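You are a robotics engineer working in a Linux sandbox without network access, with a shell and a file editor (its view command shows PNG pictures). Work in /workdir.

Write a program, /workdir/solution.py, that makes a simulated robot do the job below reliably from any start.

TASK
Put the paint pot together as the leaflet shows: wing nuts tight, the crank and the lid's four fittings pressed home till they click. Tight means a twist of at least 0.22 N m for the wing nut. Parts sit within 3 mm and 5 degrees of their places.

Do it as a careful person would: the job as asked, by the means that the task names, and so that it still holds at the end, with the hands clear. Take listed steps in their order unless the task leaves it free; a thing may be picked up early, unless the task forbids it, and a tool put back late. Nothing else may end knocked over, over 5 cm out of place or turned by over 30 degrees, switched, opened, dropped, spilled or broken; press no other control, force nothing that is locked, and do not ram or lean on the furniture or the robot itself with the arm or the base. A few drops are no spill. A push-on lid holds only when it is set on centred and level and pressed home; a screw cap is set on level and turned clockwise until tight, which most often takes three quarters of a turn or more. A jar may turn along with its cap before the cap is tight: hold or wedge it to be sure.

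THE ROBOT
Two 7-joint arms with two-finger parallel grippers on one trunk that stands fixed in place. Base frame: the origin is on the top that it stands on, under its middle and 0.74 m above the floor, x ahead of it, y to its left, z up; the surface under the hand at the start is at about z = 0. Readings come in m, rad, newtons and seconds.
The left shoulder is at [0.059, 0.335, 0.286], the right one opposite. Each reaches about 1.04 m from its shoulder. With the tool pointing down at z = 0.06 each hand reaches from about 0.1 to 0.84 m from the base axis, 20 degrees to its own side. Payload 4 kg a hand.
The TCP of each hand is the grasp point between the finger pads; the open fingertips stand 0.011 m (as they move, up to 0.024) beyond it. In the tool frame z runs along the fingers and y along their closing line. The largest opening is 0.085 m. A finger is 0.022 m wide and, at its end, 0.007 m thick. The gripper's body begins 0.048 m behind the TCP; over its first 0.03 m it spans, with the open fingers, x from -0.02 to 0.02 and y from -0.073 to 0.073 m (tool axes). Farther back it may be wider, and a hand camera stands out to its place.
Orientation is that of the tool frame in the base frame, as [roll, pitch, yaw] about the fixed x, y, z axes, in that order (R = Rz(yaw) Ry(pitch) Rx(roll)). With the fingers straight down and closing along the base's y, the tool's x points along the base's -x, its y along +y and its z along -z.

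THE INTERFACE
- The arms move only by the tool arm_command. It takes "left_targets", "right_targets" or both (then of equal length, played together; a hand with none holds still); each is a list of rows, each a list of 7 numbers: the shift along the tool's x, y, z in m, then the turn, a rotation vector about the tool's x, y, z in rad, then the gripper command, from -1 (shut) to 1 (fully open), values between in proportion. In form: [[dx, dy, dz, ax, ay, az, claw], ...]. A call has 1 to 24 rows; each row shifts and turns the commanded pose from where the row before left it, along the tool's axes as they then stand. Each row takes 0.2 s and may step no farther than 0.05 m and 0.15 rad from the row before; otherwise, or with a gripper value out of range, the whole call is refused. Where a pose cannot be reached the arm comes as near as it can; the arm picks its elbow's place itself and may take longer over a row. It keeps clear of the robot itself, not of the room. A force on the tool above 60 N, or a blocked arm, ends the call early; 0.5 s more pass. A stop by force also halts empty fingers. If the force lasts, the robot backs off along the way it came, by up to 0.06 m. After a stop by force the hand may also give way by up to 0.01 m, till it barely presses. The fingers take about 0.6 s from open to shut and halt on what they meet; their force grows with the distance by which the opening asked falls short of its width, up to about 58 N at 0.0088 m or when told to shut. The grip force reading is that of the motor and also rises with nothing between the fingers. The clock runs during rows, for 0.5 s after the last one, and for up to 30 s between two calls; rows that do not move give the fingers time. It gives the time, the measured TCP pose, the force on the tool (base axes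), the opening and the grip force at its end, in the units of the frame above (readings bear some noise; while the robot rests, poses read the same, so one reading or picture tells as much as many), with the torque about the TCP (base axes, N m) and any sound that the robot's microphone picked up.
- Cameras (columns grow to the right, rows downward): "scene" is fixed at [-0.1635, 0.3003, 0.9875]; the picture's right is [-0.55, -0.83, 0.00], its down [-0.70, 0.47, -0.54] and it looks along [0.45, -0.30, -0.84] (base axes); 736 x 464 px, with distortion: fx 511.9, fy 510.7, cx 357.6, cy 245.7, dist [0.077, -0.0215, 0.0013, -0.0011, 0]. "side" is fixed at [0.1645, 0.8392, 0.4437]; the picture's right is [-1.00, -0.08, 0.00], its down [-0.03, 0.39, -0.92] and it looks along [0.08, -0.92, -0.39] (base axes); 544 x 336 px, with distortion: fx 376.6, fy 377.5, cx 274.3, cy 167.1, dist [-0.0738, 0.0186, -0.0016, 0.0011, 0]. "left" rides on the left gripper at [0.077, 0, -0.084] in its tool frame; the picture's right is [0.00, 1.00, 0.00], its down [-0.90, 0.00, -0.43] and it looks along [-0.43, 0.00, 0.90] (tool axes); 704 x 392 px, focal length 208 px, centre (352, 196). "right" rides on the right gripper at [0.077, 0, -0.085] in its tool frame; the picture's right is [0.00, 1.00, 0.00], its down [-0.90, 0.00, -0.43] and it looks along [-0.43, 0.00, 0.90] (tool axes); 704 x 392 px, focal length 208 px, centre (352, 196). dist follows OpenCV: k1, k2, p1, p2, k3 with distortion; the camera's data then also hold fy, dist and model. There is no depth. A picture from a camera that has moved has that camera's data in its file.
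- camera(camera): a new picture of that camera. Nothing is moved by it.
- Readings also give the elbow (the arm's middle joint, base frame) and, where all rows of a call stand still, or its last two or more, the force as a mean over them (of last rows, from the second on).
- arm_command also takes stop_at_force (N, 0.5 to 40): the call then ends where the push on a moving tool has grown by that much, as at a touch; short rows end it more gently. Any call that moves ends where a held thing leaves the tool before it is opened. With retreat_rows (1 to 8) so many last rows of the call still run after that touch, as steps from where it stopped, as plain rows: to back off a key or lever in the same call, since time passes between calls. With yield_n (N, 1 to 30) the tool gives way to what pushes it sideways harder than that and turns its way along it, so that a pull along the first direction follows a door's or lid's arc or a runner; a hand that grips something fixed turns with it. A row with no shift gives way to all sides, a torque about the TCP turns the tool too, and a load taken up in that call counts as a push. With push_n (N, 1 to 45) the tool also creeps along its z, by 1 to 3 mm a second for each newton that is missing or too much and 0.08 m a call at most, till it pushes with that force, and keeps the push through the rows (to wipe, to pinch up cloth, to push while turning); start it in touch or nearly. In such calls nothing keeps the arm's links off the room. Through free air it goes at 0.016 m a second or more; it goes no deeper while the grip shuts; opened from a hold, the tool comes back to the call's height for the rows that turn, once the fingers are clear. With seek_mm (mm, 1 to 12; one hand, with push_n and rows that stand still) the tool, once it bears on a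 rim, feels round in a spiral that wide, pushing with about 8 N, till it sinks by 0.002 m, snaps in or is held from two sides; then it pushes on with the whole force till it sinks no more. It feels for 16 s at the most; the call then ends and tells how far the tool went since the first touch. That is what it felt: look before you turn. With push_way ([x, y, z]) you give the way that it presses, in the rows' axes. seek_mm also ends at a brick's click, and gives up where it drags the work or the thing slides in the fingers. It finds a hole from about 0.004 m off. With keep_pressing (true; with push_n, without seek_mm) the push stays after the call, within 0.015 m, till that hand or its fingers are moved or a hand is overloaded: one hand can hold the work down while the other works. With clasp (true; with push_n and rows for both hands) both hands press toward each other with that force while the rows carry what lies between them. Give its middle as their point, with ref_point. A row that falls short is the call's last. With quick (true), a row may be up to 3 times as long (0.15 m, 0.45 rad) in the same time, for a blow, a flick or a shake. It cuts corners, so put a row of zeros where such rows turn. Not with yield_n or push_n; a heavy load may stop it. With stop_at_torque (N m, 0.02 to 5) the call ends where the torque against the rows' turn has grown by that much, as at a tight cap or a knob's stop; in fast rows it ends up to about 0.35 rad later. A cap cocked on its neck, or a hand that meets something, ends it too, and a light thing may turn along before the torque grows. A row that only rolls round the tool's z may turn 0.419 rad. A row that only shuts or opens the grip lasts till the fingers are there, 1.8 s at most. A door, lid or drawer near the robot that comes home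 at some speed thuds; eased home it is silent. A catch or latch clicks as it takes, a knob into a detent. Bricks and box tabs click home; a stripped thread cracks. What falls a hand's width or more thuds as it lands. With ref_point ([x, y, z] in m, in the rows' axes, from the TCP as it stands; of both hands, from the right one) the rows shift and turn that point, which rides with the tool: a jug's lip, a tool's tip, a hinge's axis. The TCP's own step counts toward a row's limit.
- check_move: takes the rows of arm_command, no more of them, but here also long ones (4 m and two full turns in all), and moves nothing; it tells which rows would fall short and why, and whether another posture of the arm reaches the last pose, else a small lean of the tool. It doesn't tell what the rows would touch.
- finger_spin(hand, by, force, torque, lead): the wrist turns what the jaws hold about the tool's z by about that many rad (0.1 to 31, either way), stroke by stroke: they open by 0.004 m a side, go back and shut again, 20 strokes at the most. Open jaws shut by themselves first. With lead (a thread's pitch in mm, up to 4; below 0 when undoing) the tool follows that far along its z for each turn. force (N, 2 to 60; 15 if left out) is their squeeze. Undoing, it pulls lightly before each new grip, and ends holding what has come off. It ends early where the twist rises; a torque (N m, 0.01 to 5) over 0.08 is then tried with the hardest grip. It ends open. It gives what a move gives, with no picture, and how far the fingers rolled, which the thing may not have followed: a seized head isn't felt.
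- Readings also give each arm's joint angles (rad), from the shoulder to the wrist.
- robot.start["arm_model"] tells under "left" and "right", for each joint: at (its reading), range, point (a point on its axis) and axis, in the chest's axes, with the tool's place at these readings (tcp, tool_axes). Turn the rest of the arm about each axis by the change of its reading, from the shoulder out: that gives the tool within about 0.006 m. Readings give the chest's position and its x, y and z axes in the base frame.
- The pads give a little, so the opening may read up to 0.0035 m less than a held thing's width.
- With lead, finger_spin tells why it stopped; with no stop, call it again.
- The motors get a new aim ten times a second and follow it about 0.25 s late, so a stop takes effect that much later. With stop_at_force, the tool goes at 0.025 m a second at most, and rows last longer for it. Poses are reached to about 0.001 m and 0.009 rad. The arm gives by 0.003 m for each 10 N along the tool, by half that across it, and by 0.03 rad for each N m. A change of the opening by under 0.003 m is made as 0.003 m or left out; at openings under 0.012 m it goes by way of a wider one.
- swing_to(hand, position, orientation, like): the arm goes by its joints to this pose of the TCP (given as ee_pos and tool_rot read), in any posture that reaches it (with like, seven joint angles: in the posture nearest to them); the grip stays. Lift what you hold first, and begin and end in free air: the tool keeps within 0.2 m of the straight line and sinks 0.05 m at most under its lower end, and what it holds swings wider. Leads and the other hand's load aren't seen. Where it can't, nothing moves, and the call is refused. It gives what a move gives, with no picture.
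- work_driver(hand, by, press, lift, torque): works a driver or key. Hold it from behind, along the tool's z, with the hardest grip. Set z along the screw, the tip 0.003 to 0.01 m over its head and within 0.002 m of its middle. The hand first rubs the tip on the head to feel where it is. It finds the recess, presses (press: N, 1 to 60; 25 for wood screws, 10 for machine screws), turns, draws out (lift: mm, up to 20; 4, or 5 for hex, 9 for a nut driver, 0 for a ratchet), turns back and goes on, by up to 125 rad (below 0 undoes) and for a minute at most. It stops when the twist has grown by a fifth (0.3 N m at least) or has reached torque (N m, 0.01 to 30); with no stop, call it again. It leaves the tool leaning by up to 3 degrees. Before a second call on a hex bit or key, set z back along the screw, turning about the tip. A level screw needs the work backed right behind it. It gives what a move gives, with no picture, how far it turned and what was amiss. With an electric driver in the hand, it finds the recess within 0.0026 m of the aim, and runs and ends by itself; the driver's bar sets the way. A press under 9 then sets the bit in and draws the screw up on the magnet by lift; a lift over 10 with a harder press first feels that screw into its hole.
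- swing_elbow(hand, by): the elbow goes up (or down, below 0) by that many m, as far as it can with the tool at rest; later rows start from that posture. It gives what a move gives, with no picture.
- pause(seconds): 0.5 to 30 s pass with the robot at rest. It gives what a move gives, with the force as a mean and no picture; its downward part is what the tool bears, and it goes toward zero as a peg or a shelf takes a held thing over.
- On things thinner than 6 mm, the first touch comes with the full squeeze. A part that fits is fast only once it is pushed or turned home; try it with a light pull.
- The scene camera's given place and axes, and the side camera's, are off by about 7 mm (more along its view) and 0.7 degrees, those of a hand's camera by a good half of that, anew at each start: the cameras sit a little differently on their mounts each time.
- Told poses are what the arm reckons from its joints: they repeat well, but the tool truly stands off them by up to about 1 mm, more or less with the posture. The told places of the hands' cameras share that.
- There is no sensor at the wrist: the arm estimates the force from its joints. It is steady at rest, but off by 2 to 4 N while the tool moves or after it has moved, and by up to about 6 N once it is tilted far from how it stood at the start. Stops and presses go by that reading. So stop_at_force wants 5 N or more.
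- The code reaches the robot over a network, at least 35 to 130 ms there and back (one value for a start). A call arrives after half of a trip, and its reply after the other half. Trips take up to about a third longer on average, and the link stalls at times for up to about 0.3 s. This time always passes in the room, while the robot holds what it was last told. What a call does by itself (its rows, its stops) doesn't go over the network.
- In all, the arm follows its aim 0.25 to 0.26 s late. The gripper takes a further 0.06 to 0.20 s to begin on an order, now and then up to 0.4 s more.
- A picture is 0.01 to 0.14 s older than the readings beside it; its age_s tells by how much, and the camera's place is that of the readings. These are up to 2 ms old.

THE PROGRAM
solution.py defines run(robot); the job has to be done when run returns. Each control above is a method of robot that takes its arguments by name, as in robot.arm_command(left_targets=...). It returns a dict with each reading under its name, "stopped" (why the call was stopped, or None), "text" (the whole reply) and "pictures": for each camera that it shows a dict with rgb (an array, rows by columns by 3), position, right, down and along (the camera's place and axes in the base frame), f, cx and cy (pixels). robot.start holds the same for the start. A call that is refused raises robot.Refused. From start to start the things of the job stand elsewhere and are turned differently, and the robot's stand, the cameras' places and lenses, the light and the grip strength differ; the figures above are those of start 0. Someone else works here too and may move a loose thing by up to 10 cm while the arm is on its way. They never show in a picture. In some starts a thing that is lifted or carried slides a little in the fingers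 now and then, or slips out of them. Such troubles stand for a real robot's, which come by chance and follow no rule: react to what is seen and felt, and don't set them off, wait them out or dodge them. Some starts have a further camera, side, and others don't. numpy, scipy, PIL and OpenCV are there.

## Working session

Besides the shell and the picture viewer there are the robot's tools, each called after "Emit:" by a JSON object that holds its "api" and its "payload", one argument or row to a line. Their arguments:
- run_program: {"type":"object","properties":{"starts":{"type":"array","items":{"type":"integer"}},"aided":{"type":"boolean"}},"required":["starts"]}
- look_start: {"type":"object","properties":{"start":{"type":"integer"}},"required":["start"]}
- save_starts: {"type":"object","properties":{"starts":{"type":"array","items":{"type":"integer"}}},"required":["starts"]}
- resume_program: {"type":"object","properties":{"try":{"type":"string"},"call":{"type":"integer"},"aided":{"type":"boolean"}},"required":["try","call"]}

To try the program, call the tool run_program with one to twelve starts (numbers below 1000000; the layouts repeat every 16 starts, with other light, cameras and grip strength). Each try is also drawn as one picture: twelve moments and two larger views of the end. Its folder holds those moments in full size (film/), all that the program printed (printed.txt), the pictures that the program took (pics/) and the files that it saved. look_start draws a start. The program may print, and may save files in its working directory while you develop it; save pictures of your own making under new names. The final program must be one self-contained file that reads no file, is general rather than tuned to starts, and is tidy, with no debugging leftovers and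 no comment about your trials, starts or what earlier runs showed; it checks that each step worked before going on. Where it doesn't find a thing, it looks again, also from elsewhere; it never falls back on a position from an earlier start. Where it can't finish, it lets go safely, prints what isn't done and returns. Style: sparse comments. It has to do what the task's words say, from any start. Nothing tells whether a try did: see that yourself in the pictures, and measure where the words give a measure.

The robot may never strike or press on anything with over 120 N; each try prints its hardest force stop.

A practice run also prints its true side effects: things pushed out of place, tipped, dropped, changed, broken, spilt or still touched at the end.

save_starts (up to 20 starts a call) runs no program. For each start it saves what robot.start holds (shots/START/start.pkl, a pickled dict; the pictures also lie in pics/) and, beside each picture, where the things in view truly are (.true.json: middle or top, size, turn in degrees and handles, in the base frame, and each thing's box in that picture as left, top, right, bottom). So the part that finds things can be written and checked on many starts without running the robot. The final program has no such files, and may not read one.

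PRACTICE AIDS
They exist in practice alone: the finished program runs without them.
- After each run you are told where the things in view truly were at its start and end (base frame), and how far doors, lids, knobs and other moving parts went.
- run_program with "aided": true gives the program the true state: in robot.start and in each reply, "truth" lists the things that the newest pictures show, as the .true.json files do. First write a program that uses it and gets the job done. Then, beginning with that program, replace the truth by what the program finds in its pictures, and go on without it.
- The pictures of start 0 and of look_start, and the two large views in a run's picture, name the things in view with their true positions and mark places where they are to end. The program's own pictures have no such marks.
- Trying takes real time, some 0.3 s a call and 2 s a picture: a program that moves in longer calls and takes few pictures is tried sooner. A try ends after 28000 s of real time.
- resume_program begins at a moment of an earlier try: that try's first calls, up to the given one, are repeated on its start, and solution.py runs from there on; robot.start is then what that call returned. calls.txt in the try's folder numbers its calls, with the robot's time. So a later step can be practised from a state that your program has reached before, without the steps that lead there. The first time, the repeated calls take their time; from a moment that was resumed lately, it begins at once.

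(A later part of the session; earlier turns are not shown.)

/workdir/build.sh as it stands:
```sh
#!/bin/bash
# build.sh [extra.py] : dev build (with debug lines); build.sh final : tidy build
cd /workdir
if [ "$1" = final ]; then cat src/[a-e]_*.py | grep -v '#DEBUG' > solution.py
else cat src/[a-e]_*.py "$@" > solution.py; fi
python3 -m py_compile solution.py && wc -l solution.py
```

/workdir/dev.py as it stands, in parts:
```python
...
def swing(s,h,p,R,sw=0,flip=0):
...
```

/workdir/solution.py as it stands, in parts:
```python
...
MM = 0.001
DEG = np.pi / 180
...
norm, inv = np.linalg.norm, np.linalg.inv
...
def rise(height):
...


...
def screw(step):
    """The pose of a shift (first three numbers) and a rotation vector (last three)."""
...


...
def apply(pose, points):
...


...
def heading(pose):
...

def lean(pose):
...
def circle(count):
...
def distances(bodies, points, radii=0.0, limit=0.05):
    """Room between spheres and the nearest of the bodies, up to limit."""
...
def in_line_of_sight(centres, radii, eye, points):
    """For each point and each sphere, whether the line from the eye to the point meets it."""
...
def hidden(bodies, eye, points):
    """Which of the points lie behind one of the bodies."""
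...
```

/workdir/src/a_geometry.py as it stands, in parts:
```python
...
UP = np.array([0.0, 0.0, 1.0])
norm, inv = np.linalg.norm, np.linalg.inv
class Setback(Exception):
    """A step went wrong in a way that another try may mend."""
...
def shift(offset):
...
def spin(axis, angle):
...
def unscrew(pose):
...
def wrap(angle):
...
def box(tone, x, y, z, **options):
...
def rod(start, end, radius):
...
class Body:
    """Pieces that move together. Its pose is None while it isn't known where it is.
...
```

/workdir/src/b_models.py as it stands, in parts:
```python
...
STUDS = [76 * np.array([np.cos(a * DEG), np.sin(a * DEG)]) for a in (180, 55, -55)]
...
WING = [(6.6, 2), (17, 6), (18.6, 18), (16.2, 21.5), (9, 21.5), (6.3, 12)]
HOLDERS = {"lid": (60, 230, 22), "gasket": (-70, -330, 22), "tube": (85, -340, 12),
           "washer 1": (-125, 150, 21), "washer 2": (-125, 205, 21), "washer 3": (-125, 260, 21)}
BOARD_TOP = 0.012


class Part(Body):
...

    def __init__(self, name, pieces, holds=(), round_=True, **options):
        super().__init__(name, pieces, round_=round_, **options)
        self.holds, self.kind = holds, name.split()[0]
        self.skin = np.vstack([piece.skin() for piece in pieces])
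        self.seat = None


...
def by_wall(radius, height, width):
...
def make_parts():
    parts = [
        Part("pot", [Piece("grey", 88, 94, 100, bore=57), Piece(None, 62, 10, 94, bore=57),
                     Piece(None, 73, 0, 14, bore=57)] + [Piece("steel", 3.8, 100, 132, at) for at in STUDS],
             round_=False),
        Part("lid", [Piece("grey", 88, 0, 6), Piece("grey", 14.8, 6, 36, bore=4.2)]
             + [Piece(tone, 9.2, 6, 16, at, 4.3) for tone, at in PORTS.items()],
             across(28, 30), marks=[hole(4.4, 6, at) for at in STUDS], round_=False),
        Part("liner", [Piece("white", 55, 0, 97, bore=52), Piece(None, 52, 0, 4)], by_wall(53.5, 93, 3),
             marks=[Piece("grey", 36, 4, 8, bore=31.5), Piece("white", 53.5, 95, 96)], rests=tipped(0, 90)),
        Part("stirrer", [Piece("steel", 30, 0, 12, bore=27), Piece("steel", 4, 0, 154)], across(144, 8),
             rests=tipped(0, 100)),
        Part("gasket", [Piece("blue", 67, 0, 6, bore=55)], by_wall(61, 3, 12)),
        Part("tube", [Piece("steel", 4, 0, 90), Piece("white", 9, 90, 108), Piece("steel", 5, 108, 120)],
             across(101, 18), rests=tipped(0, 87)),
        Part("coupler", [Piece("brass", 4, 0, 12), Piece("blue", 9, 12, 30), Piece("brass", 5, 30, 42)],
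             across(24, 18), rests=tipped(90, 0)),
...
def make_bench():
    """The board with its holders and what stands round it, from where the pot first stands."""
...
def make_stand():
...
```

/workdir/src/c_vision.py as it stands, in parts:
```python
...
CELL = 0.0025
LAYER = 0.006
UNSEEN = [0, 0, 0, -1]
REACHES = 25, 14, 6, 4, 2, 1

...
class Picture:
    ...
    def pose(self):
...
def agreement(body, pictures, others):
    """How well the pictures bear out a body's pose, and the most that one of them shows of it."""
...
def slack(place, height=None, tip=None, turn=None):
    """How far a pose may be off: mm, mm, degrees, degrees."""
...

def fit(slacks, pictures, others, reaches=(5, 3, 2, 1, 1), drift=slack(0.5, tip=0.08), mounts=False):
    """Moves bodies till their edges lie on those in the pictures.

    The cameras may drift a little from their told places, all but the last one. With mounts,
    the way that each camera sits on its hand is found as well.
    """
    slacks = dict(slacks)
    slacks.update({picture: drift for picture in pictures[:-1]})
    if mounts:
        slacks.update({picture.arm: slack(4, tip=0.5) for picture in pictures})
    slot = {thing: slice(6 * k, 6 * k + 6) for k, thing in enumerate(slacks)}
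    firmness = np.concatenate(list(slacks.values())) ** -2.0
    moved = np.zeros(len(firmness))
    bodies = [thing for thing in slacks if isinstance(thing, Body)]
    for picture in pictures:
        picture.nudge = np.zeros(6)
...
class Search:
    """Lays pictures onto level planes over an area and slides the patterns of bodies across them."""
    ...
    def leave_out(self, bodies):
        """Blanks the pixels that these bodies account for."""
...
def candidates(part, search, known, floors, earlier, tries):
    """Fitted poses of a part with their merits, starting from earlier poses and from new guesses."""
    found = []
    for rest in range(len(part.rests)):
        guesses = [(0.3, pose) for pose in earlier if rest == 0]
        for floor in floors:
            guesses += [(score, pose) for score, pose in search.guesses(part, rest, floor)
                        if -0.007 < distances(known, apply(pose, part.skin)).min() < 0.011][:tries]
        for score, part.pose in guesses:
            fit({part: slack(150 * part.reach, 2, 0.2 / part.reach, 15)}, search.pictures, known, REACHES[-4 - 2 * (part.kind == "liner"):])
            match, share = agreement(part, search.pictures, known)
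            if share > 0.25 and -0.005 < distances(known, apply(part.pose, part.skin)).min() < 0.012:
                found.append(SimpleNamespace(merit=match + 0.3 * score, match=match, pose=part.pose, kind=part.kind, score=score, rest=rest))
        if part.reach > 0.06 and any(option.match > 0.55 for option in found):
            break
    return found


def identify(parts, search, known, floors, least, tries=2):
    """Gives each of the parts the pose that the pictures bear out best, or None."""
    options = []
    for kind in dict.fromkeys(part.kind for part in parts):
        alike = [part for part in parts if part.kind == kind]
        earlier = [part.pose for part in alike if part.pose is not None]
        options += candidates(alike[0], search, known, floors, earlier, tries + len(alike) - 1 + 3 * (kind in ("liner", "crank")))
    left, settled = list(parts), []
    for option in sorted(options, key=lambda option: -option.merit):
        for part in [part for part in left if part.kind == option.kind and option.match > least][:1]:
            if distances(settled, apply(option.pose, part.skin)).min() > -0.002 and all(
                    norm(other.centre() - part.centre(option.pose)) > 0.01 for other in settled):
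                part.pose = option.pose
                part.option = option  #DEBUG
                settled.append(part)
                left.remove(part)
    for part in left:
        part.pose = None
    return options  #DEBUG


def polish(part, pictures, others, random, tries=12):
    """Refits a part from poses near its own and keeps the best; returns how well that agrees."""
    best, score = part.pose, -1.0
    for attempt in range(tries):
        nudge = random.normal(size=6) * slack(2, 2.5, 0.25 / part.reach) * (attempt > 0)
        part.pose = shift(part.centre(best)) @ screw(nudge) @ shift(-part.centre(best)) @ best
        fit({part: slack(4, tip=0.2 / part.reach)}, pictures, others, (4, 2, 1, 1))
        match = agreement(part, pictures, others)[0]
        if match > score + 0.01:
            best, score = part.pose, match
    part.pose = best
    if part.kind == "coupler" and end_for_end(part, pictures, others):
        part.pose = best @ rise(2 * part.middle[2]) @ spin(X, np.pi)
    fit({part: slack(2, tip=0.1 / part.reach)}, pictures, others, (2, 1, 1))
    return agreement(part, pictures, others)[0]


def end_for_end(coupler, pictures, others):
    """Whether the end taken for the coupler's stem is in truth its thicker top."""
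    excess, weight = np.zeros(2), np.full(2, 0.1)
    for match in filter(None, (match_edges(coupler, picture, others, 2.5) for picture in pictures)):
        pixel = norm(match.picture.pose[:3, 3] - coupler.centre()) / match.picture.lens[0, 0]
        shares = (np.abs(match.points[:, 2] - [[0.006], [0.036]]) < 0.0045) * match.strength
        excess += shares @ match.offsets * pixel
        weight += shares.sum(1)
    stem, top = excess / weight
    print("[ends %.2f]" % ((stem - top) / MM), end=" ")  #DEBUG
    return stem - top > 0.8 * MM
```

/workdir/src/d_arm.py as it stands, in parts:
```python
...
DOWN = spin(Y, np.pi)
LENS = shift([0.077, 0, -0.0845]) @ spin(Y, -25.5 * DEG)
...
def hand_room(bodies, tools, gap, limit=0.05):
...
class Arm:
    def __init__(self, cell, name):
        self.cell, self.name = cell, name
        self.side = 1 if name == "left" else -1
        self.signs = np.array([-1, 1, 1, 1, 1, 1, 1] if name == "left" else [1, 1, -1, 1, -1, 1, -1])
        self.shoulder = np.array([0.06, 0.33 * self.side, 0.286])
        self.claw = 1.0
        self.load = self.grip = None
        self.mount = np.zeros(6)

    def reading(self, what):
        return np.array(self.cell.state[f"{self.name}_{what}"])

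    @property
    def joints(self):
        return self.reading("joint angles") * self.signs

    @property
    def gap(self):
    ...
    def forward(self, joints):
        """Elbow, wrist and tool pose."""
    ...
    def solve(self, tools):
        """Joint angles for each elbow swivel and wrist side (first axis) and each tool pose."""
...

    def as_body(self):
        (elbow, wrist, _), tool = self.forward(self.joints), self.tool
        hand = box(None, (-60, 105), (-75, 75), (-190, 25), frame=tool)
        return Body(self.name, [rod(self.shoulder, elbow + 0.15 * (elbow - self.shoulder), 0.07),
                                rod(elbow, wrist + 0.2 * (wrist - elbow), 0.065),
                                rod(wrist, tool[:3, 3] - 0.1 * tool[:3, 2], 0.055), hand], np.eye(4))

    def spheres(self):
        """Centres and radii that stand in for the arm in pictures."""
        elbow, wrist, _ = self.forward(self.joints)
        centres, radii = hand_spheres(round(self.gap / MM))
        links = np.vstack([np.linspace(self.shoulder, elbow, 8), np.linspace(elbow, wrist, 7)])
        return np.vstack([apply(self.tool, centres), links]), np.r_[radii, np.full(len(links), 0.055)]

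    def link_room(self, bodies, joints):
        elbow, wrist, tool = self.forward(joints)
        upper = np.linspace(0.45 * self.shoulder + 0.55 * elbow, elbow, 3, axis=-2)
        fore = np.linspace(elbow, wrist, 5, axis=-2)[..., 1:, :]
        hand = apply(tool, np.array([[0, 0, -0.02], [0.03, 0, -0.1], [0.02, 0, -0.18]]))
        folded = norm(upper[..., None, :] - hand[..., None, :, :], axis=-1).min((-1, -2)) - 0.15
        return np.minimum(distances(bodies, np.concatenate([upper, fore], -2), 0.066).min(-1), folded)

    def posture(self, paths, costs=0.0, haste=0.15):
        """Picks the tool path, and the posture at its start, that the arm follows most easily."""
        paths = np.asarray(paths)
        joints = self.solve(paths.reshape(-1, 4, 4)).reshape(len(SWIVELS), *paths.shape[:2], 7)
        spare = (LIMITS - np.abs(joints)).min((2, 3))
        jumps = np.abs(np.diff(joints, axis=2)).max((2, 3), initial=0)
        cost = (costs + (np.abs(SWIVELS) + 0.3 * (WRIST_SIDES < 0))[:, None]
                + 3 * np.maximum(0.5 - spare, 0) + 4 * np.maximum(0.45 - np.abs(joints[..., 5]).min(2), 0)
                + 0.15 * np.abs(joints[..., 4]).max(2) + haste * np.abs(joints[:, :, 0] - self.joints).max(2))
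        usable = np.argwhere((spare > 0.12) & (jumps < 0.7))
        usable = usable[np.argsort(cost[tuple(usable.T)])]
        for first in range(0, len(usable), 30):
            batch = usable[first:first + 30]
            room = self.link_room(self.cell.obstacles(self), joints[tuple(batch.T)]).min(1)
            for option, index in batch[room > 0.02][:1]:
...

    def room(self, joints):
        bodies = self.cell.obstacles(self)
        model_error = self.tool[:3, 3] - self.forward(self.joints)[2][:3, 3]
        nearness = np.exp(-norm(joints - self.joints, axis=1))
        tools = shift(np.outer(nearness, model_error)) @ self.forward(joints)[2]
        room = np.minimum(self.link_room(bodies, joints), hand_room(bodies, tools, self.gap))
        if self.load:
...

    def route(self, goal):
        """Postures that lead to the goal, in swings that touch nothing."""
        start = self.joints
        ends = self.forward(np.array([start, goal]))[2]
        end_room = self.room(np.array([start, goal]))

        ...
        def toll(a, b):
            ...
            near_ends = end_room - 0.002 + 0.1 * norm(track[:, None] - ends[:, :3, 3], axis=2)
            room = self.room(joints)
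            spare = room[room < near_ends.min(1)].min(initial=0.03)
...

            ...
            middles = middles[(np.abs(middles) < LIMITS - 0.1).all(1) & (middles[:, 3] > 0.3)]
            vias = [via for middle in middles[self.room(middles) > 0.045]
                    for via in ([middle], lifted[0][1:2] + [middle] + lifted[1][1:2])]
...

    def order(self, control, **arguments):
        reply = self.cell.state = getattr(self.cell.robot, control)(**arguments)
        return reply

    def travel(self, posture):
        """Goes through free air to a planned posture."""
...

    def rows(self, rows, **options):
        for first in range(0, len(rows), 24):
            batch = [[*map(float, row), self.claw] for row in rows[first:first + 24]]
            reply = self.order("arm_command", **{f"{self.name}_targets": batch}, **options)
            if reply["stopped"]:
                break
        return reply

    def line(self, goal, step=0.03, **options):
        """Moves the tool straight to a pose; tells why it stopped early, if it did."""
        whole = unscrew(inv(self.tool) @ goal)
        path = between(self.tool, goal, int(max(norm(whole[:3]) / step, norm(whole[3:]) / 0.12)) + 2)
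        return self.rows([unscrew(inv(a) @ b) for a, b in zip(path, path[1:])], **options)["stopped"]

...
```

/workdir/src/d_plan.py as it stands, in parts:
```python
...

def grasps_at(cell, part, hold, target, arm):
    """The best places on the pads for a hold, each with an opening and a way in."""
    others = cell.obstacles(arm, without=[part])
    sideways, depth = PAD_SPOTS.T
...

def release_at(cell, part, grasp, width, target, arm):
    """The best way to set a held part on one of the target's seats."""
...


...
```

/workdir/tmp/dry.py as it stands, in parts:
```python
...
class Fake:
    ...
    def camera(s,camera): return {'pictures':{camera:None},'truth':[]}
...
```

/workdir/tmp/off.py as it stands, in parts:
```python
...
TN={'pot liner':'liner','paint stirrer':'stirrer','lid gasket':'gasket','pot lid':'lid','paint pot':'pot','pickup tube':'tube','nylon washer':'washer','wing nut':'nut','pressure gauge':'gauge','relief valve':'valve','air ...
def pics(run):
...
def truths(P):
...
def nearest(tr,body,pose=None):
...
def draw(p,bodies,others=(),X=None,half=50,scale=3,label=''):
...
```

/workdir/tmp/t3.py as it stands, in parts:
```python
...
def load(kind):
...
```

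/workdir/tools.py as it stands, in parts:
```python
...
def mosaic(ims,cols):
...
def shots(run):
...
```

```bash
cd /workdir && df -h . | tail -1 && du -sh runs && python3 - <<'EOF'
s=open('src/d_arm.py').read()
s=s.replace('''        self.mount = np.zeros(6)

    def reading''','''        self.mount = np.zeros(6)
        resting = shift([0.38, 0.36 * self.side, 0.33]) @ spin(Z, self.side * np.pi / 2) @ DOWN
        self.home = self.solve(resting[None])[0, 0]
        self.at_home = self.as_body(self.home, resting)

    @property
    def other(self):
        return self.cell.arms[self.side > 0]

    def reading''')
i=s.index('    def as_body(self):'); j=s.index('    def spheres(self):')
s=s[:i]+'''    def as_body(self, joints, tool):
        elbow, wrist, _ = self.forward(joints)
        hand = [box(None, *spans, frame=tool) for spans in (
            ((-13, 13), (-55, 55), (-40, 25)), ((-65, 45), (-75, 75), (-135, -35)), ((40, 105), (-55, 55), (-190, -70)))]
        return Body(self.name, [rod(self.shoulder, elbow + 0.15 * (elbow - self.shoulder), 0.07),
                                rod(elbow, wrist + 0.2 * (wrist - elbow), 0.065),
                                rod(wrist, tool[:3, 3] - 0.1 * tool[:3, 2], 0.055), *hand], np.eye(4))

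    def obstacles(self, without=(), now=False):
        """What this arm must keep off. An idle other arm counts as gone home, unless asked as of now."""
        other = self.other
        limb = other.as_body(other.joints, other.tool) if now or other.load else other.at_home
        return self.cell.known([self.load, *without]) + [limb]

'''+s[j:]
s=s.replace('''    def link_room(self''','''    def picture(self):
        shot = self.cell.robot.camera(camera=self.name)["pictures"][self.name]
        return Picture(self, shot, [np.concatenate(both) for both in zip(self.spheres(), self.other.spheres())])

    def link_room(self''')
s=s.replace("self.link_room(self.cell.obstacles(self), joints","self.link_room(bodies, joints").replace('''        usable = usable[np.argsort(cost[tuple(usable.T)])]
''','''        usable = usable[np.argsort(cost[tuple(usable.T)])]
        bodies = self.obstacles()
''')
s=s.replace('''    def room(self, joints):
        bodies = self.cell.obstacles(self)
''','''    def room(self, bodies, joints):
''')
s=s.replace("        start = self.joints\n","        start, bodies = self.joints, self.obstacles(now=True)\n").replace("self.room(np.array","self.room(bodies, np.array").replace("self.room(joints)","self.room(bodies, joints)").replace("self.room(middles)","self.room(bodies, middles)")
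i=s.index('    def travel(self'); j=s.index('    def rows(self')
s=s[:i]+'''    def swing(self, goal):
        """Goes through free air to a posture."""
        for _ in range(3):
            route = self.route(goal)
            try:
                for joints in route or ():
                    tool = self.forward(joints)[2]
                    stopped = self.order(
                        "swing_to", hand=self.name, position=tool[:3, 3].tolist(),
                        orientation=Rotation.from_matrix(tool[:3, :3]).as_euler("xyz").tolist(),
                        like=(joints * self.signs).tolist())
                    if stopped:
                        raise Setback(f"the {self.name} arm was stopped: {stopped}")
                if route:
                    return
            except self.cell.robot.Refused as refusal:  #DEBUG
                log("REFUSED", refusal)  #DEBUG
            except self.cell.robot.Refused:
                pass
            self.ease_off()
        raise Setback(f"no free way for the {self.name} arm")

    def ease_off(self):
        """Draws the hand a little way off, to where it has most room."""
        ways = [UP, -self.tool[:3, 2], [0, self.side, 0.5], [1, 0, 0.5], [-1, 0, 0.5]]
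        paths = shift(np.multiply.outer(ways, [0.01, 0.025, 0.04]).swapaxes(1, 2)) @ self.tool
        room = hand_room(self.obstacles(now=True), paths, self.gap, 0.08).sum(1)
        self.line(paths[room.argmax(), -1], stop_at_force=12)

    def park(self):
        if np.abs(self.joints - self.home).max() > 0.15:
            self.swing(self.home)

    def travel(self, posture):
        if not self.other.load:
            self.other.park()
        self.swing(posture.joints)

'''+s[j:]
s=s.replace('''        reply = self.cell.state = getattr(self.cell.robot, control)(**arguments)
        return reply
''','''        """Gives the robot an order; tells why it stopped early, if it did."""
        self.cell.state = getattr(self.cell.robot, control)(**arguments)
        return self.cell.state["stopped"]
''')
s=s.replace('''            reply = self.order("arm_command", **{f"{self.name}_targets": batch}, **options)
            if reply["stopped"]:
                break
        return reply
''','''            stopped = self.order("arm_command", **{f"{self.name}_targets": batch}, **options)
            if stopped:
                return stopped
        return None
''').replace(''', **options)["stopped"]''',''', **options)''').replace('''        """Moves the tool straight to a pose; tells why it stopped early, if it did."""
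''','')
open('src/d_arm.py','w').write(s)
s=open('src/d_plan.py').read()
s=s.replace("cell.obstacles(arm, without=[part])","arm.obstacles([part])").replace("def grasps_at(cell, ","def grasps_at(").replace("grasps_at(cell, ","grasps_at(").replace("release_at(cell, ","release_at(")
open('src/d_plan.py','w').write(s)
s=open('src/b_models.py').read()
s=s.replace("by_wall(53.5, 93, 3)","by_wall(53, 93, 4)")
open('src/b_models.py','w').write(s)
EOF
sed -n 1,12p runs/022_start17/calls.txt | cut -c1-200; ls runs/022_start17/pics | head -8; python3 -c "
from tools import *
s=shots('022_start17')[0]; print(s['state'].keys()); print(s['state']['text'][-400:]); print({k:v for k,v in s['pic'].items() if k!='rgb'})
import cv2,glob
for f in sorted(glob.glob('runs/022_start17/pics/*.png'))[:6]:
    im=cv2.imread(f)[:,:,::-1]; print(f,im.shape==s['pic']['rgb'].shape and np.abs(im.astype(int)-s['pic']['rgb']).max())"
```

```text
/dev/vda        252G  2.7G   79G   4% /
1.1G	runs
1 13.8 s swing_to
2 13.9 s camera
3 29.2 s swing_to
4 29.3 s camera
5 32.6 s swing_to
6 32.7 s camera
7 37.2 s swing_to
8 37.3 s camera
9 39.4 s swing_to
10 39.5 s camera
11 41.6 s swing_to
12 41.7 s camera
000_left.json
000_left.png
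000_right.json
000_right.png
000_scene.json
000_scene.png
000_side.json
000_side.png
dict_keys(['stopped', 'text', 't', 'left_ee_pos', 'left_tool_rot', 'left_force', 'left_torque', 'left_finger_gap', 'left_grasp_force', 'left_joint angles', 'left_elbow', 'right_ee_pos', 'right_tool_rot', 'right_force', 'right_torque', 'right_finger_gap', 'right_grasp_force', 'right_joint angles', 'right_elbow', 'chest position', 'chest axes'])
71]
right_ee_pos: [0.3664, -0.0863, 0.4004]
right_tool_rot: [-3.141, 0.0, 3.14]
right_force: [-0.1, 0.2, -0.1]
right_torque: [-0.02, -0.02, 0.01]
right_finger_gap: 0.0853
right_grasp_force: 0.1
right_joint angles: [0.606, 0.187, -0.08, 1.351, 0.016, 1.604, 2.456]
right_elbow: [0.127, -0.2899, 0.699]
chest position: [-0.0, -0.0, 0.286]
chest axes: [[1.0, 0.0, 0.0], [0.0, 1.0, 0.0], [0.0, 0.0, 1.0]]
{'position': array([0.2002, 0.3991, 0.3311]), 'right': array([ 1.0e+00, -9.0e-04, -3.5e-03]), 'down': array([ 0.    , -0.9669,  0.2551]), 'along': array([-0.0036, -0.2551, -0.9669]), 'f': 207.6, 'cx': 352.0, 'cy': 196.0, 'age_s': 0.051}
runs/022_start17/pics/000_left.png 228
runs/022_start17/pics/000_right.png 221
runs/022_start17/pics/000_scene.png False
runs/022_start17/pics/000_side.png False
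runs/022_start17/pics/003_left.png 0
runs/022_start17/pics/006_right.png 244
```

```bash
cd /workdir/tmp && cat runs 2>/dev/null; cat ../runs/022_start17/pics/003_left.json | head -c 600; echo; git -C /workdir status >/dev/null 2>&1 || (cd /workdir && git init -q . && printf 'runs\nshots\ntmp/*.png\ntmp/*.pkl\npics\nstart0\n__pycache__\n' > .gitignore && git add -A >/dev/null && git -c user.name=me -c user.email=me@x commit -qm wip && echo committed); python3 - <<'EOF'
from off import *
P,_=pics('022_start17')
for n in('left','right'):
    E=np.array([unscrew(inv(p.tool@LENS@spin(Z,np.pi/2))@p.told) for p in P if p.arm.name==n]); E-=np.median(E,0)
    print(n,(np.abs(E)*1000).mean(0).round(2),(np.abs(E)*1000).max(0).round(2))
EOF
```

```text
{"position": [0.2002, 0.3991, 0.3311], "right": [1.0, -0.0009, -0.0035], "down": [0.0, -0.9669, 0.2551], "along": [-0.0036, -0.2551, -0.9669], "f": 207.6, "cx": 352.0, "cy": 196.0, "age_s": 0.051}
left [0.25 0.16 0.16 0.83 0.81 0.53] [0.62 0.45 0.62 1.81 2.3  1.66]
right [0.37 0.29 0.22 1.05 0.94 0.66] [0.88 0.68 0.56 2.15 2.27 2.13]bash: git: command not found
```

```bash
cd /workdir && mkdir -p bak && cp -r src bak/src_1 && python3 - <<'EOF'
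s=open('src/d_arm.py').read()
s=s.replace('''        shot = self.cell.robot.camera(camera=self.name)["pictures"][self.name]
''','''        self.order("camera", camera=self.name)
        shot = self.cell.state["pictures"][self.name]
''')
open('src/d_arm.py','w').write(s)
s=open('src/b_models.py').read()
s=s.replace('HOLDERS = {"lid"','HOLDERS = {"pot": (0, 0, 12), "lid"').replace("        self.seat = None\n","        self.base = self.seat = self.last = None\n")
open('src/b_models.py','w').write(s)
s=open('src/c_vision.py').read()
s=s.replace("                part.option = option  #DEBUG\n","                part.option = option  #DEBUG\n")
open('src/c_vision.py','w').write(s)
EOF
cat > src/e_cell.py <<'EOF'


# ---------------------------------------------------------------- looking about

SIGHT = LENS @ spin(Y, 15 * DEG)
SURVEY = [(0.36, 0.26), (0.2, 0.38), (0.2, 0.12), (0.36, -0.01), (0.2, -0.14), (0.38, -0.26), (0.2, -0.39), (0.38, -0.48)]
FLOORS = 0.0, BOARD_TOP


class Cell:
    """What is known of the workplace, and the means to learn more."""

    def __init__(self, robot):
        self.robot, self.state = robot, robot.start
        self.random = np.random.default_rng(0)
        self.parts, self.bench, self.stand = make_parts(), make_bench(), make_stand()
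        self.unexplored = Body("unexplored", [box(None, (0, 900), (-900, 900), (0, 190))], np.eye(4))
        self.arms = [Arm(self, "left"), Arm(self, "right")]
        self.base = self.parts["pot"]

    def known(self, without=()):
        bodies = [self.stand, self.unexplored, self.bench, *self.parts.values()]
        return [body for body in bodies if body.pose is not None and body not in without]

    def loose(self):
        return [part for part in self.parts.values() if part.seat is None and part is not self.base]

    def fix(self, part):
        """From now on the part counts as one with the pot."""
        part.seat = inv(self.base.pose) @ part.pose

    def follow_base(self):
        for part in self.parts.values():
            if part.seat is not None:
                part.pose = self.base.pose @ part.seat

    def rebase(self, base):
        members = [part for part in self.parts.values() if part not in self.loose() and part is not base]
        self.base, base.seat = base, None
        for part in members:
            self.fix(part)

    def viewpoint(self, arm, points, distance, seen, steepest, turning, avoid):
        """The posture from which an arm's camera best sees the points from a new side."""
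        target = points.mean(0)
        slants, azimuths = np.array([(0, 0)] + list(product(np.arange(20, steepest + 1, 20) * DEG, circle(12)))).T
        eyes = shift(target) @ spin(Z, azimuths) @ spin(Y, slants) @ rise(distance) @ DOWN
        bodies = arm.obstacles()
        solid = [body for body in bodies[:-1] if distances([body], points, limit=0.01).max() > 0.001]
        covered = np.array([hidden(solid, eye, points) for eye in eyes[:, :3, 3]])
        if arm.other.load:
            covered |= [in_line_of_sight(*arm.other.spheres(), eye, points).any(1) for eye in eyes[:, :3, 3]]
        costs = 5 * covered.mean(1) + 0.5 * np.abs(slants - (steepest - 40) * DEG * 2)
        for picture in seen:
            way = target - picture.pose[:3, 3]
            costs += 3 * np.maximum(1.1 - np.arccos(np.abs(eyes[:, :3, 2] @ way / norm(way)).clip(0, 1)), 0)
        tools = (eyes[:, None] @ spin(Z, circle(12)) @ inv(SIGHT)).reshape(-1, 4, 4)
        costs = np.repeat(costs, 12) + 2 * norm(tools[:, :3, 3] - arm.tool[:3, 3], axis=1)
        costs += 0.2 * self.random.random(len(costs))
        for picture in seen:
            costs += turning * np.maximum(tools[:, :3, 1] @ picture.pose[:3, 0], 0)
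        free = hand_room(bodies + avoid, tools, arm.gap, 0.03) > 0.025
        return arm.posture(tools[free, None], costs[free], haste=0.6, avoid=avoid) if free.any() else None

    def glance(self, points, distance, seen=(), arms=None, steepest=40, turning=0.0, avoid=()):
        """Takes a picture of the points with a hand's camera."""
        views = []
        for farther in (0, 0.03, 0.07, 0.12, 0.2):
            if not views or views[0][0] > 4.5 + 12 * farther + turning:
                found = [self.viewpoint(arm, points, distance + farther, seen, steepest, turning, list(avoid))
                         for arm in arms or self.arms]
                views = sorted(views + [(view.cost + 12 * farther, view) for view in found if view], key=lambda v: v[0])
        for _, view in views[:3]:
            try:
                view.arm.travel(view)
                view.arm.order("pause", seconds=0.5)
                log("glance", view.arm.name, "cost %.1f" % _, "dist %.2f" % norm((view.arm.tool @ LENS)[:3, 3] - points.mean(0)))  #DEBUG
                return view.arm.picture()
            except Setback as setback:
                print(setback)
        raise Setback("no view of the place")

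    def look_at(self, centre, distance, spread=0.01, count=2):
        points = centre + spread * np.array([[0, 0, 0], [1, 0, 0], [-1, 0, 0], [0, 1, 0], [0, -1, 0]])
        pictures = []
        for _ in range(count):
            pictures.append(self.glance(points, distance, pictures))
        return pictures

    def survey(self, jitter=0.0):
        """Pictures of the whole top from above."""
        pictures = []
        for spot in SURVEY:
            arm = self.arms[spot[1] < 0]
            eye = shift(np.r_[spot, 0.33] + jitter * self.random.uniform(-1, 1, 3) * [1, 0.5, 0.3])
            yaws = np.array([0, 25, -25, 50, -50, 90, -90]) * DEG
            tools = eye @ spin(Z, yaws - arm.side * np.pi / 2) @ DOWN @ inv(SIGHT)
            free = hand_room(arm.obstacles(), tools, arm.gap) > 0.02
            posture = arm.posture(tools[free, None], 2 * np.abs(yaws[free])) if free.any() else None
            try:
                if posture:
                    arm.travel(posture)
                    pictures.append(arm.picture())
            except Setback as setback:
                print(setback)
        if len(pictures) < 4:
            raise Setback("too little of the top was seen")
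        return pictures

    def sort_out(self, parts, pictures, centre=None, reach=1.0):
        """Finds parts on the top, the large ones first, within reach of a centre."""
        corners = apply(self.bench.pose, np.array([[-0.4, -0.57, 0], [0.3, 0.575, 0]]))[:, :2]
        centre = corners.mean(0) if centre is None else centre[:2]
        low, high = np.clip([centre - reach, centre + reach], *corners)
        search = Search(pictures, low, np.maximum(high, low + 0.05), self.known(parts))
        for kinds in (["pot"], ["lid", "gasket"], ["liner"], ["washer"], SMALL_KINDS):
            group = [part for part in parts if part.kind in kinds]
            parts = [part for part in parts if part not in group]
            identify(group, search, self.known(group + parts), FLOORS)
            search.leave_out([part for part in group if part.pose is not None])
            for part in group:  #DEBUG
                report(self, part, "sorted", part.pose is not None and part.option.match)  #DEBUG

    def explore(self):
        """Finds the board and the parts, and how the cameras sit on the hands."""
        bench, lid, pot = self.bench, self.parts["lid"], self.parts["pot"]
        pictures = self.survey()
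        for jitter in (0.05, 0.08, 0):
            guesses = Search(pictures, (0.0, -0.66), (0.62, 0.5), [self.stand]).guesses(bench, 0, 0.0, [0.0])
            if guesses:
                bench.pose = guesses[0][1]
                fit({bench: slack(5, 0.5, 0.1, 1)}, pictures, [])
                for name, place in HOLDERS.items():
                    self.parts[name].pose = bench.pose @ shift(np.array(place) * MM)
                slacks = {bench: slack(5, 0.5, 0.1, 1), lid: slack(5, 1, 0.5, 3), pot: slack(5, 0.5, 0.1, 1)}
                fit(slacks, pictures, self.known([self.unexplored]), (8, 5, 3, 2, 1), mounts=True)
                log("bench", bench.pose[:3, 3], agreement(bench, pictures, [])[0])  #DEBUG
                if agreement(bench, pictures, [])[0] > 0.3:
                    break
            if not jitter:
                raise Setback("the board wasn't found")
            pictures = self.survey(jitter)
        self.unexplored.pose = None
        self.sort_out(list(self.parts.values()), pictures)
        for part in (pot, lid):
            if part.pose is None:
                self.locate(part)
        close = []
        for arm in self.arms[::-1]:
            seen = []
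            for _ in range(4):
                seen.append(self.glance(lid.centre()[None], 0.21, seen, [arm], turning=4))
            close += seen
        slacks = {lid: slack(5, 1, 0.5, 3), pot: slack(5, 1, 0.2, 2)}
        fit(slacks, close, self.known(), (8, 5, 3, 2, 1, 1), mounts=True)
        fit({bench: slack(5, 0.5, 0.1, 1)}, pictures, self.known())
        for part in self.known([self.stand, bench, lid]):
            fit({part: slack(4, 2, 0.1 / part.reach)}, pictures, self.known())
        for part in self.known([self.stand, bench]):  #DEBUG
            report(self, part, "explored", agreement(part, pictures, self.known())[0])  #DEBUG

    def confirm(self, part, pictures):
        """Sharpens a part's pose; tells whether every picture that shows it bears that out."""
        if part.pose is None:
            return False
        known = self.known()
        match = polish(part, pictures, known, self.random)
        singles = [agreement(part, [picture], known) for picture in pictures]
        shown = [single for single, share in singles if share > 0.25]
        report(self, part, "confirm", match, np.round(singles, 2).tolist())  #DEBUG
        return match > part.plain and len(shown) > 1 and min(shown) > 0.75 * part.plain

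    def recognise(self, part, pictures):
        """Finds a part in close pictures, where it was thought to be or near there."""
        centre = part.centre()
        for other in self.loose():
            if other is not part and other.pose is not None and norm(other.centre() - centre) < 0.06 + other.reach:
                earlier = other.pose
                fit({other: slack(3, 2, 0.15 / other.reach)}, pictures, self.known(), (4, 2, 1))
                match, share = agreement(other, pictures, self.known())
                if match < 0.55 or share < 0.4:
                    other.pose = earlier
        earlier = part.pose
        self.sort_out([part], pictures, centre, 0.03 + part.reach)
        if part.pose is None:
            part.pose = earlier
        if self.confirm(part, pictures):
            return True
        part.pose = None
        self.sort_out([part], pictures, centre, 0.13 + part.reach)
        return self.confirm(part, pictures)

    def hunt(self, part, everywhere):
        """Looks for a part round where it was last, or over the whole top."""
        if everywhere or part.last is None:
            pictures = self.survey(0.05)
            return self.sort_out([part] if part is self.base else self.loose(), pictures)
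        pictures = self.look_at(part.last * [1, 1, 0] + 0.03 * UP, 0.3, 0.09, 3)
        self.sort_out([part], pictures, part.last, 0.3)
        if part.pose is None and part is not self.base:
            middle = self.base.centre()[:2]
            search = Search(pictures, middle - 0.12, middle + 0.12, [self.bench])
            tops = [0.1, 0.106, 0.012] if self.base.kind == "pot" else [0.006]
            identify([part], search, self.known(), self.base.pose[2, 3] + np.array(tops))

    def locate(self, part):
        """Measures where a part is, from close by."""
        for attempt in range(5):
            if part.pose is None:
                self.hunt(part, everywhere=attempt > 1)
            if part.pose is not None:
                part.last = part.centre()
                if self.recognise(part, self.look_at(part.last, 0.13 + 1.1 * part.reach, 0.5 * part.reach)):
                    return
                part.pose = None
        raise Setback(f"the {part.name} wasn't found")
EOF
python3 - <<'EOF'
s=open('/workdir/src/d_arm.py').read()
s=s.replace("def posture(self, paths, costs=0.0, haste=0.15):","def posture(self, paths, costs=0.0, haste=0.15, avoid=()):").replace("        bodies = self.obstacles()\n","        bodies = self.obstacles() + list(avoid)\n")
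open('/workdir/src/d_arm.py','w').write(s)
s=open('/workdir/src/c_vision.py').read()
s=s.replace("def identify(parts, search, known, floors, least, tries=2):","def identify(parts, search, known, floors):").replace("option.match > least","option.match > 0.35").replace("tries + len(alike) - 1 + 3","1 + len(alike) + 3")
s=s.replace('''    found = []
    for rest in range(len(part.rests)):
        guesses = [(0.3, pose) for pose in earlier if rest == 0]
        for floor in floors:
            guesses += [(score, pose) for score, pose in search.guesses(part, rest, floor)
                        if -0.007 < distances(known, apply(pose, part.skin)).min() < 0.011][:tries]
''','''    found = []
    for rest in [None, *range(len(part.rests))]:
        guesses = [(0.3, pose) for pose in earlier if rest is None]
        for floor in () if rest is None else floors:
            guesses += [(score, pose) for score, pose in search.guesses(part, rest, floor)
                        if -0.007 < distances(known, apply(pose, part.skin)).min() < 0.011][:tries]
''').replace('''        if part.reach > 0.06 and any(option.match > 0.55 for option in found):''','''        if part.reach > 0.06 and any(option.match > part.plain + 0.05 for option in found):''')
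i=s.index('def polish('); j=s.index('def end_for_end')
s=s[:i]+'''def polish(part, pictures, others, random):
    """Refits a part from poses round its own and keeps the best; returns how well that agrees."""
    small = part.reach < 0.06
    best, score = part.pose, -1.0
    for attempt in range(60 if small else 8):
        if attempt >= (10 if small else 2) and score > part.plain + 0.15:
            break
        scale = min(attempt, 1) if attempt < 10 else 1 + attempt % 4
        nudge = random.normal(size=6) * slack(2, 2.5, 0.25 / part.reach) * np.repeat([scale ** 0.5, scale], 3)
        part.pose = shift(part.centre(best)) @ screw(nudge) @ shift(-part.centre(best)) @ best
        fit({part: slack(4, tip=0.2 / part.reach)}, pictures, others, (4, 2, 1, 1))
        match, share = agreement(part, pictures, others)
        if attempt == 0 or (match > score + 0.015 and share > 0.3):
            best, score = part.pose, match
    part.pose = best
    if part.kind == "coupler" and end_for_end(part, pictures, others):
        part.pose = best @ rise(2 * part.middle[2]) @ spin(X, np.pi)
    fit({part: slack(2, tip=0.1 / part.reach)}, pictures, others, (2, 1, 1))
    return agreement(part, pictures, others)[0]


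'''+s[j:]
s=s.replace('''    print("[ends %.2f]" % ((stem - top) / MM), end=" ")  #DEBUG''','''    log("ends %.2f" % ((stem - top) / MM))  #DEBUG''')
open('/workdir/src/c_vision.py','w').write(s)
s=open('/workdir/src/b_models.py').read()
s=s.replace("        self.base = self.seat = self.last = None\n","        self.plain = 0.4 if self.kind in (\"pot\", \"liner\", \"stirrer\") else 0.53\n        self.seat = self.last = None\n")
s=s.replace('BOARD_TOP = 0.012\n','SMALL_KINDS = ["stirrer", "tube", "coupler", "valve", "gauge", "crank", "nut"]\nBOARD_TOP = 0.012\n')
open('/workdir/src/b_models.py','w').write(s)
EOF
cd tmp; cat >> off.py <<'EOF'
import solution as S
if not hasattr(S,'log'): S.log=lambda *a:None
EOF
cd ..; ./build.sh; cd tmp; python3 - <<'EOF'
from off import *
M=pickle.load(open('mounts.pkl','rb'))
for run in '16 17 18 19 21 23 25 26 27 28 31'.split():
    P,arms=pics(f'022_start{run}')
    for a,m in zip(arms.values(),M[run]): a.mount=m
    bp,poses=pickle.load(open(f'sv{run}.pkl','rb')); bench=make_bench(); bench.pose=bp; stand=make_stand(); parts=make_parts()
    for n,p in poses.items(): parts[n].pose=p
    print(run,end=' ')
    for tag in ('paint pot','pot liner','paint stirrer','lid gasket','pickup tube'):
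        C=[p for p in P if p.tag==tag][:2]; b=parts[TN[tag]]
        if len(C)<2 or b.pose is None: continue
        known=[stand,bench]+[p for p in parts.values() if p.pose is not None]
        m=polish(b,C,known,np.random.default_rng(0)); t,e=nearest(truths(C),b)
        print(b.name[:3],(e*1000).round(1),'%.1f'%(np.degrees(lean(b.pose))-(t['tilt'] if t else 0)),'%.2f'%m,'%.1f'%np.degrees(heading(b.pose)) if b.name=='pot' else '',end='; ')
    print()
EOF
```

```text
1297 solution.py
16 pot [-0.8  0.5  0.6] 0.4 0.58 29.8; lin [-0.3  0.4  0.1] 0.4 0.72 ; sti [-0.8 -0.7 -1.8] 0.2 0.70 ; gas [-0.   0.2 -0.1] 0.5 0.72 ; tub [-1.5  0.3  0.1] 0.5 0.75 ; 
17 pot [-0.7 -0.3  0.3] 0.2 0.60 -121.5; lin [-0.6 -0.   0.2] 0.5 0.73 ; gas [-1.6 -0.8  1. ] 0.5 0.94 ; tub [-0.5 -0.5  0.1] 0.7 0.78 ; 
18 pot [ 0.1 -0.5  0.4] 1.8 0.60 -108.5; lin [ 0.6  0.5 -0.6] 0.6 0.71 ; sti [ 0.2 -0.3  0.3] 0.2 0.75 ; gas [-0.1 -1.5 -0.3] 0.6 0.71 ; tub [ 1.5 -0.9 -0.5] 1.2 0.72 ; 
19 pot [0.4 0.4 0.4] 0.1 0.65 -110.4; lin [68.5 -5.5  0. ] 0.5 0.50 ; sti [-0.  -1.3 -1.9] 0.4 0.63 ; gas [ 1.3 -0.7 -0.6] 0.6 0.86 ; tub [-0.3 -0.6 -0.6] 0.3 0.72 ; 
21 pot [-0.8  0.2  0. ] 0.3 0.57 -95.3; lin [-0.3  0.6 -0.3] 0.2 0.71 ; sti [-0.4  0.7 -2.2] 0.3 0.67 ; gas [ 0.   0.9 -0.2] 0.4 0.87 ; tub [ 0.5  0.7 -0.4] 2.2 0.71 ; 
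23 pot [ 0.5 -0.5  0.2] 0.2 0.66 29.3; lin [ 0.3 -0.4 -0.5] 0.2 0.68 ; sti [-0.1 -0.5  0.7] 0.7 0.77 ; gas [ 0.1 -0.3 -0.2] 0.4 0.87 ; tub [ 0.1 -1.8 -0.1] 2.2 0.73 ; 
25 pot [ 0.2 -0.  -0.1] 0.2 0.64 122.0; lin [ 0.3  0.3 -0.5] 0.5 0.69 ; gas [ 0.7  1.8 -0.1] 0.6 0.89 ; tub [ 0.4  0.6 -0.8] 1.1 0.70 ; 
26 pot [-0.6 -0.4  0.6] 0.2 0.60 -142.8; lin [-1.2 -1.2 -0.1] 0.4 0.71 ; sti [-1.4 -1.   0.8] 1.0 0.74 ; gas [-0.7  0.4  0.1] 0.8 0.88 ; tub [-0.8  0.4 -0.1] 0.9 0.85 ; 
27 pot [ 1.2 -0.8 -0.5] 0.2 0.57 -154.0; lin [ 0.5 -0.1 -0.8] 0.5 0.74 ; sti [ 0.8 -0.5 -2.2] 0.2 0.75 ; gas [ 0.2 -2.  -0.3] 0.3 0.96 ; tub [-0.  -0.6 -1. ] 0.4 0.79 ; 
28 pot [-0.2  0.4 -0.5] 1.2 0.60 -131.4; lin [0.4 0.3 0.1] 0.4 0.70 ; sti [-0.1  0.8  0.1] 0.2 0.72 ; gas [ 1.   1.8 -0.8] 1.0 0.78 ; tub [-0.7  0.5 -0.7] 1.2 0.74 ; 
31 pot [ 1.2 -0.2  0.1] 0.2 0.61 -159.8; lin [0.6 0.3 0. ] 0.3 0.77 ; sti [ 0.5 -0.1 -2.2] 0.1 0.76 ; gas [ 1.7 -0.8  0.2] 0.5 0.89 ; tub [1.2 0.5 0.1] 0.7 0.87 ; 
```

```bash
cd /workdir && python3 - <<'EOF'
import re
s=open('/workdir/src/b_models.py').read()
s=s.replace("        self.plain = 0.4 if self.kind in (\"pot\", \"liner\", \"stirrer\") else 0.53\n","")
open('/workdir/src/b_models.py','w').write(s)
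s=open('/workdir/src/c_vision.py').read()
s=s.replace("part.plain","PLAIN").replace("LAYER = 0.006\n","LAYER = 0.006\nPLAIN = 0.53\n")
s+='''

def lay_down(part, pictures, others, floors):
    """Puts a part into the nearest of its rests, if the pictures allow that."""
    free, match = part.pose, agreement(part, pictures, others)[0]
    tip = min((lean(rest) - lean(free) for rest in part.rests), key=abs)
    axis = np.cross(UP, free[:3, 2])
    pose = shift(part.centre()) @ screw(np.r_[0, 0, 0, axis * tip / (norm(axis) + 1e-9)]) @ shift(-part.centre()) @ free
    drop = min(np.array(floors) - apply(pose, part.corners)[:, 2].min(), key=abs)
    if abs(tip) < 0.3 and abs(drop) < 0.004:
        part.pose = rise(drop) @ pose
        fit({part: slack(2, 0.1, 0.1, 5)}, pictures, others, (2, 1, 1), drift=slack(0.7, tip=0.1), anchored=False)
        if agreement(part, pictures, others)[0] < match - 0.05:
            part.pose = free


def best_turn(body, pose, turns, pictures, others):
    """The pose, turned about its own z, that suits the pictures best."""
    scores = []
    for body.pose in pose @ spin(Z, turns):
        scores.append(agreement(body, pictures, others)[0])
    log("turn", body.name, "%.0f" % np.degrees(turns[np.argmax(scores)]), "max %.2f median %.2f" % (max(scores), np.median(scores)))  #DEBUG
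    return pose @ spin(Z, turns[np.argmax(scores)])
'''
s=s.replace("drift=slack(0.5, tip=0.08), mounts=False):","drift=slack(0.5, tip=0.08), anchored=True, mounts=False):").replace("for picture in pictures[:-1]})","for picture in pictures[:len(pictures) - anchored]})")
s=s.replace("The cameras may drift a little from their told places, all but the last one. With mounts,","The cameras may drift a little from their told places, but not the last if anchored. With mounts,")
open('/workdir/src/c_vision.py','w').write(s)
s=open('/workdir/src/e_cell.py').read()
s=s.replace("part.plain","PLAIN")
open('/workdir/src/e_cell.py','w').write(s)
EOF
sed -i 's/\[a-e\]/[a-g]/g' build.sh; ./build.sh; cd tmp; python3 - <<'EOF'
from off import *
M=pickle.load(open('mounts.pkl','rb'))
ims=[]
for run in '16 17 18 19 21 23 25 26 27 28 31'.split():
    P,arms=pics(f'022_start{run}')
    for a,m in zip(arms.values(),M[run]): a.mount=m
    bp,poses=pickle.load(open(f'sv{run}.pkl','rb')); pot=make_parts()['pot']; pot.pose=shift(poses['pot'][:3,3])
    C=[p for p in P if p.tag=='paint pot'][:2]; fit({pot:slack(3,1,0.2,0.1)},C,[])
    st=Body('studs',pot.pieces[3:]); t=time.process_time(); sc=[]; T=np.arange(-180,180,1.5)*DEG
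    for st.pose in pot.pose@spin(Z,T): sc.append(agreement(st,C,[pot])[0])
    sc=np.array(sc); k=sc.argmax(); far=np.abs(wrap(T-T[k]))>0.15
    st.pose=pot.pose; a0=agreement(st,C,[pot])[0]; fit({st:slack(0.3,0.5,0.05,2)},C,[pot],(2,1,1))
    print(run,np.degrees(T[k]),'%.2f other %.2f at0 %.2f'%(sc[k],sc[far].max(),a0),'fit yaw %.2f'%np.degrees(heading(st.pose)),'%.1fs'%(time.process_time()-t))
    if run in('16','19'): ims+=[draw(p,b,[pot],X=apply(pot.pose,np.r_[s*MM,0.116][None])[0],half=40,scale=3.2) for p in C for s in STUDS for b in ([[st]] if run=='16' else [[]])]
cv2.imwrite('m.png',mosaic(ims,6))
EOF
```

```text
1320 solution.py
16 0.0 0.63 other 0.47 at0 0.63 fit yaw -0.11 1.0s
17 0.0 0.69 other 0.44 at0 0.69 fit yaw 0.09 1.0s
18 0.0 0.67 other 0.49 at0 0.67 fit yaw 0.13 1.0s
19 0.0 0.65 other 0.45 at0 0.65 fit yaw -0.04 0.9s
21 0.0 0.61 other 0.41 at0 0.61 fit yaw -0.12 0.9s
23 0.0 0.69 other 0.47 at0 0.69 fit yaw -0.02 1.1s
25 0.0 0.64 other 0.42 at0 0.64 fit yaw -0.20 1.1s
26 0.0 0.69 other 0.50 at0 0.69 fit yaw 0.07 1.1s
27 0.0 0.62 other 0.44 at0 0.62 fit yaw -0.12 1.1s
28 0.0 0.69 other 0.46 at0 0.69 fit yaw -0.03 1.1s
31 0.0 0.67 other 0.45 at0 0.67 fit yaw 0.14 1.1s
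```

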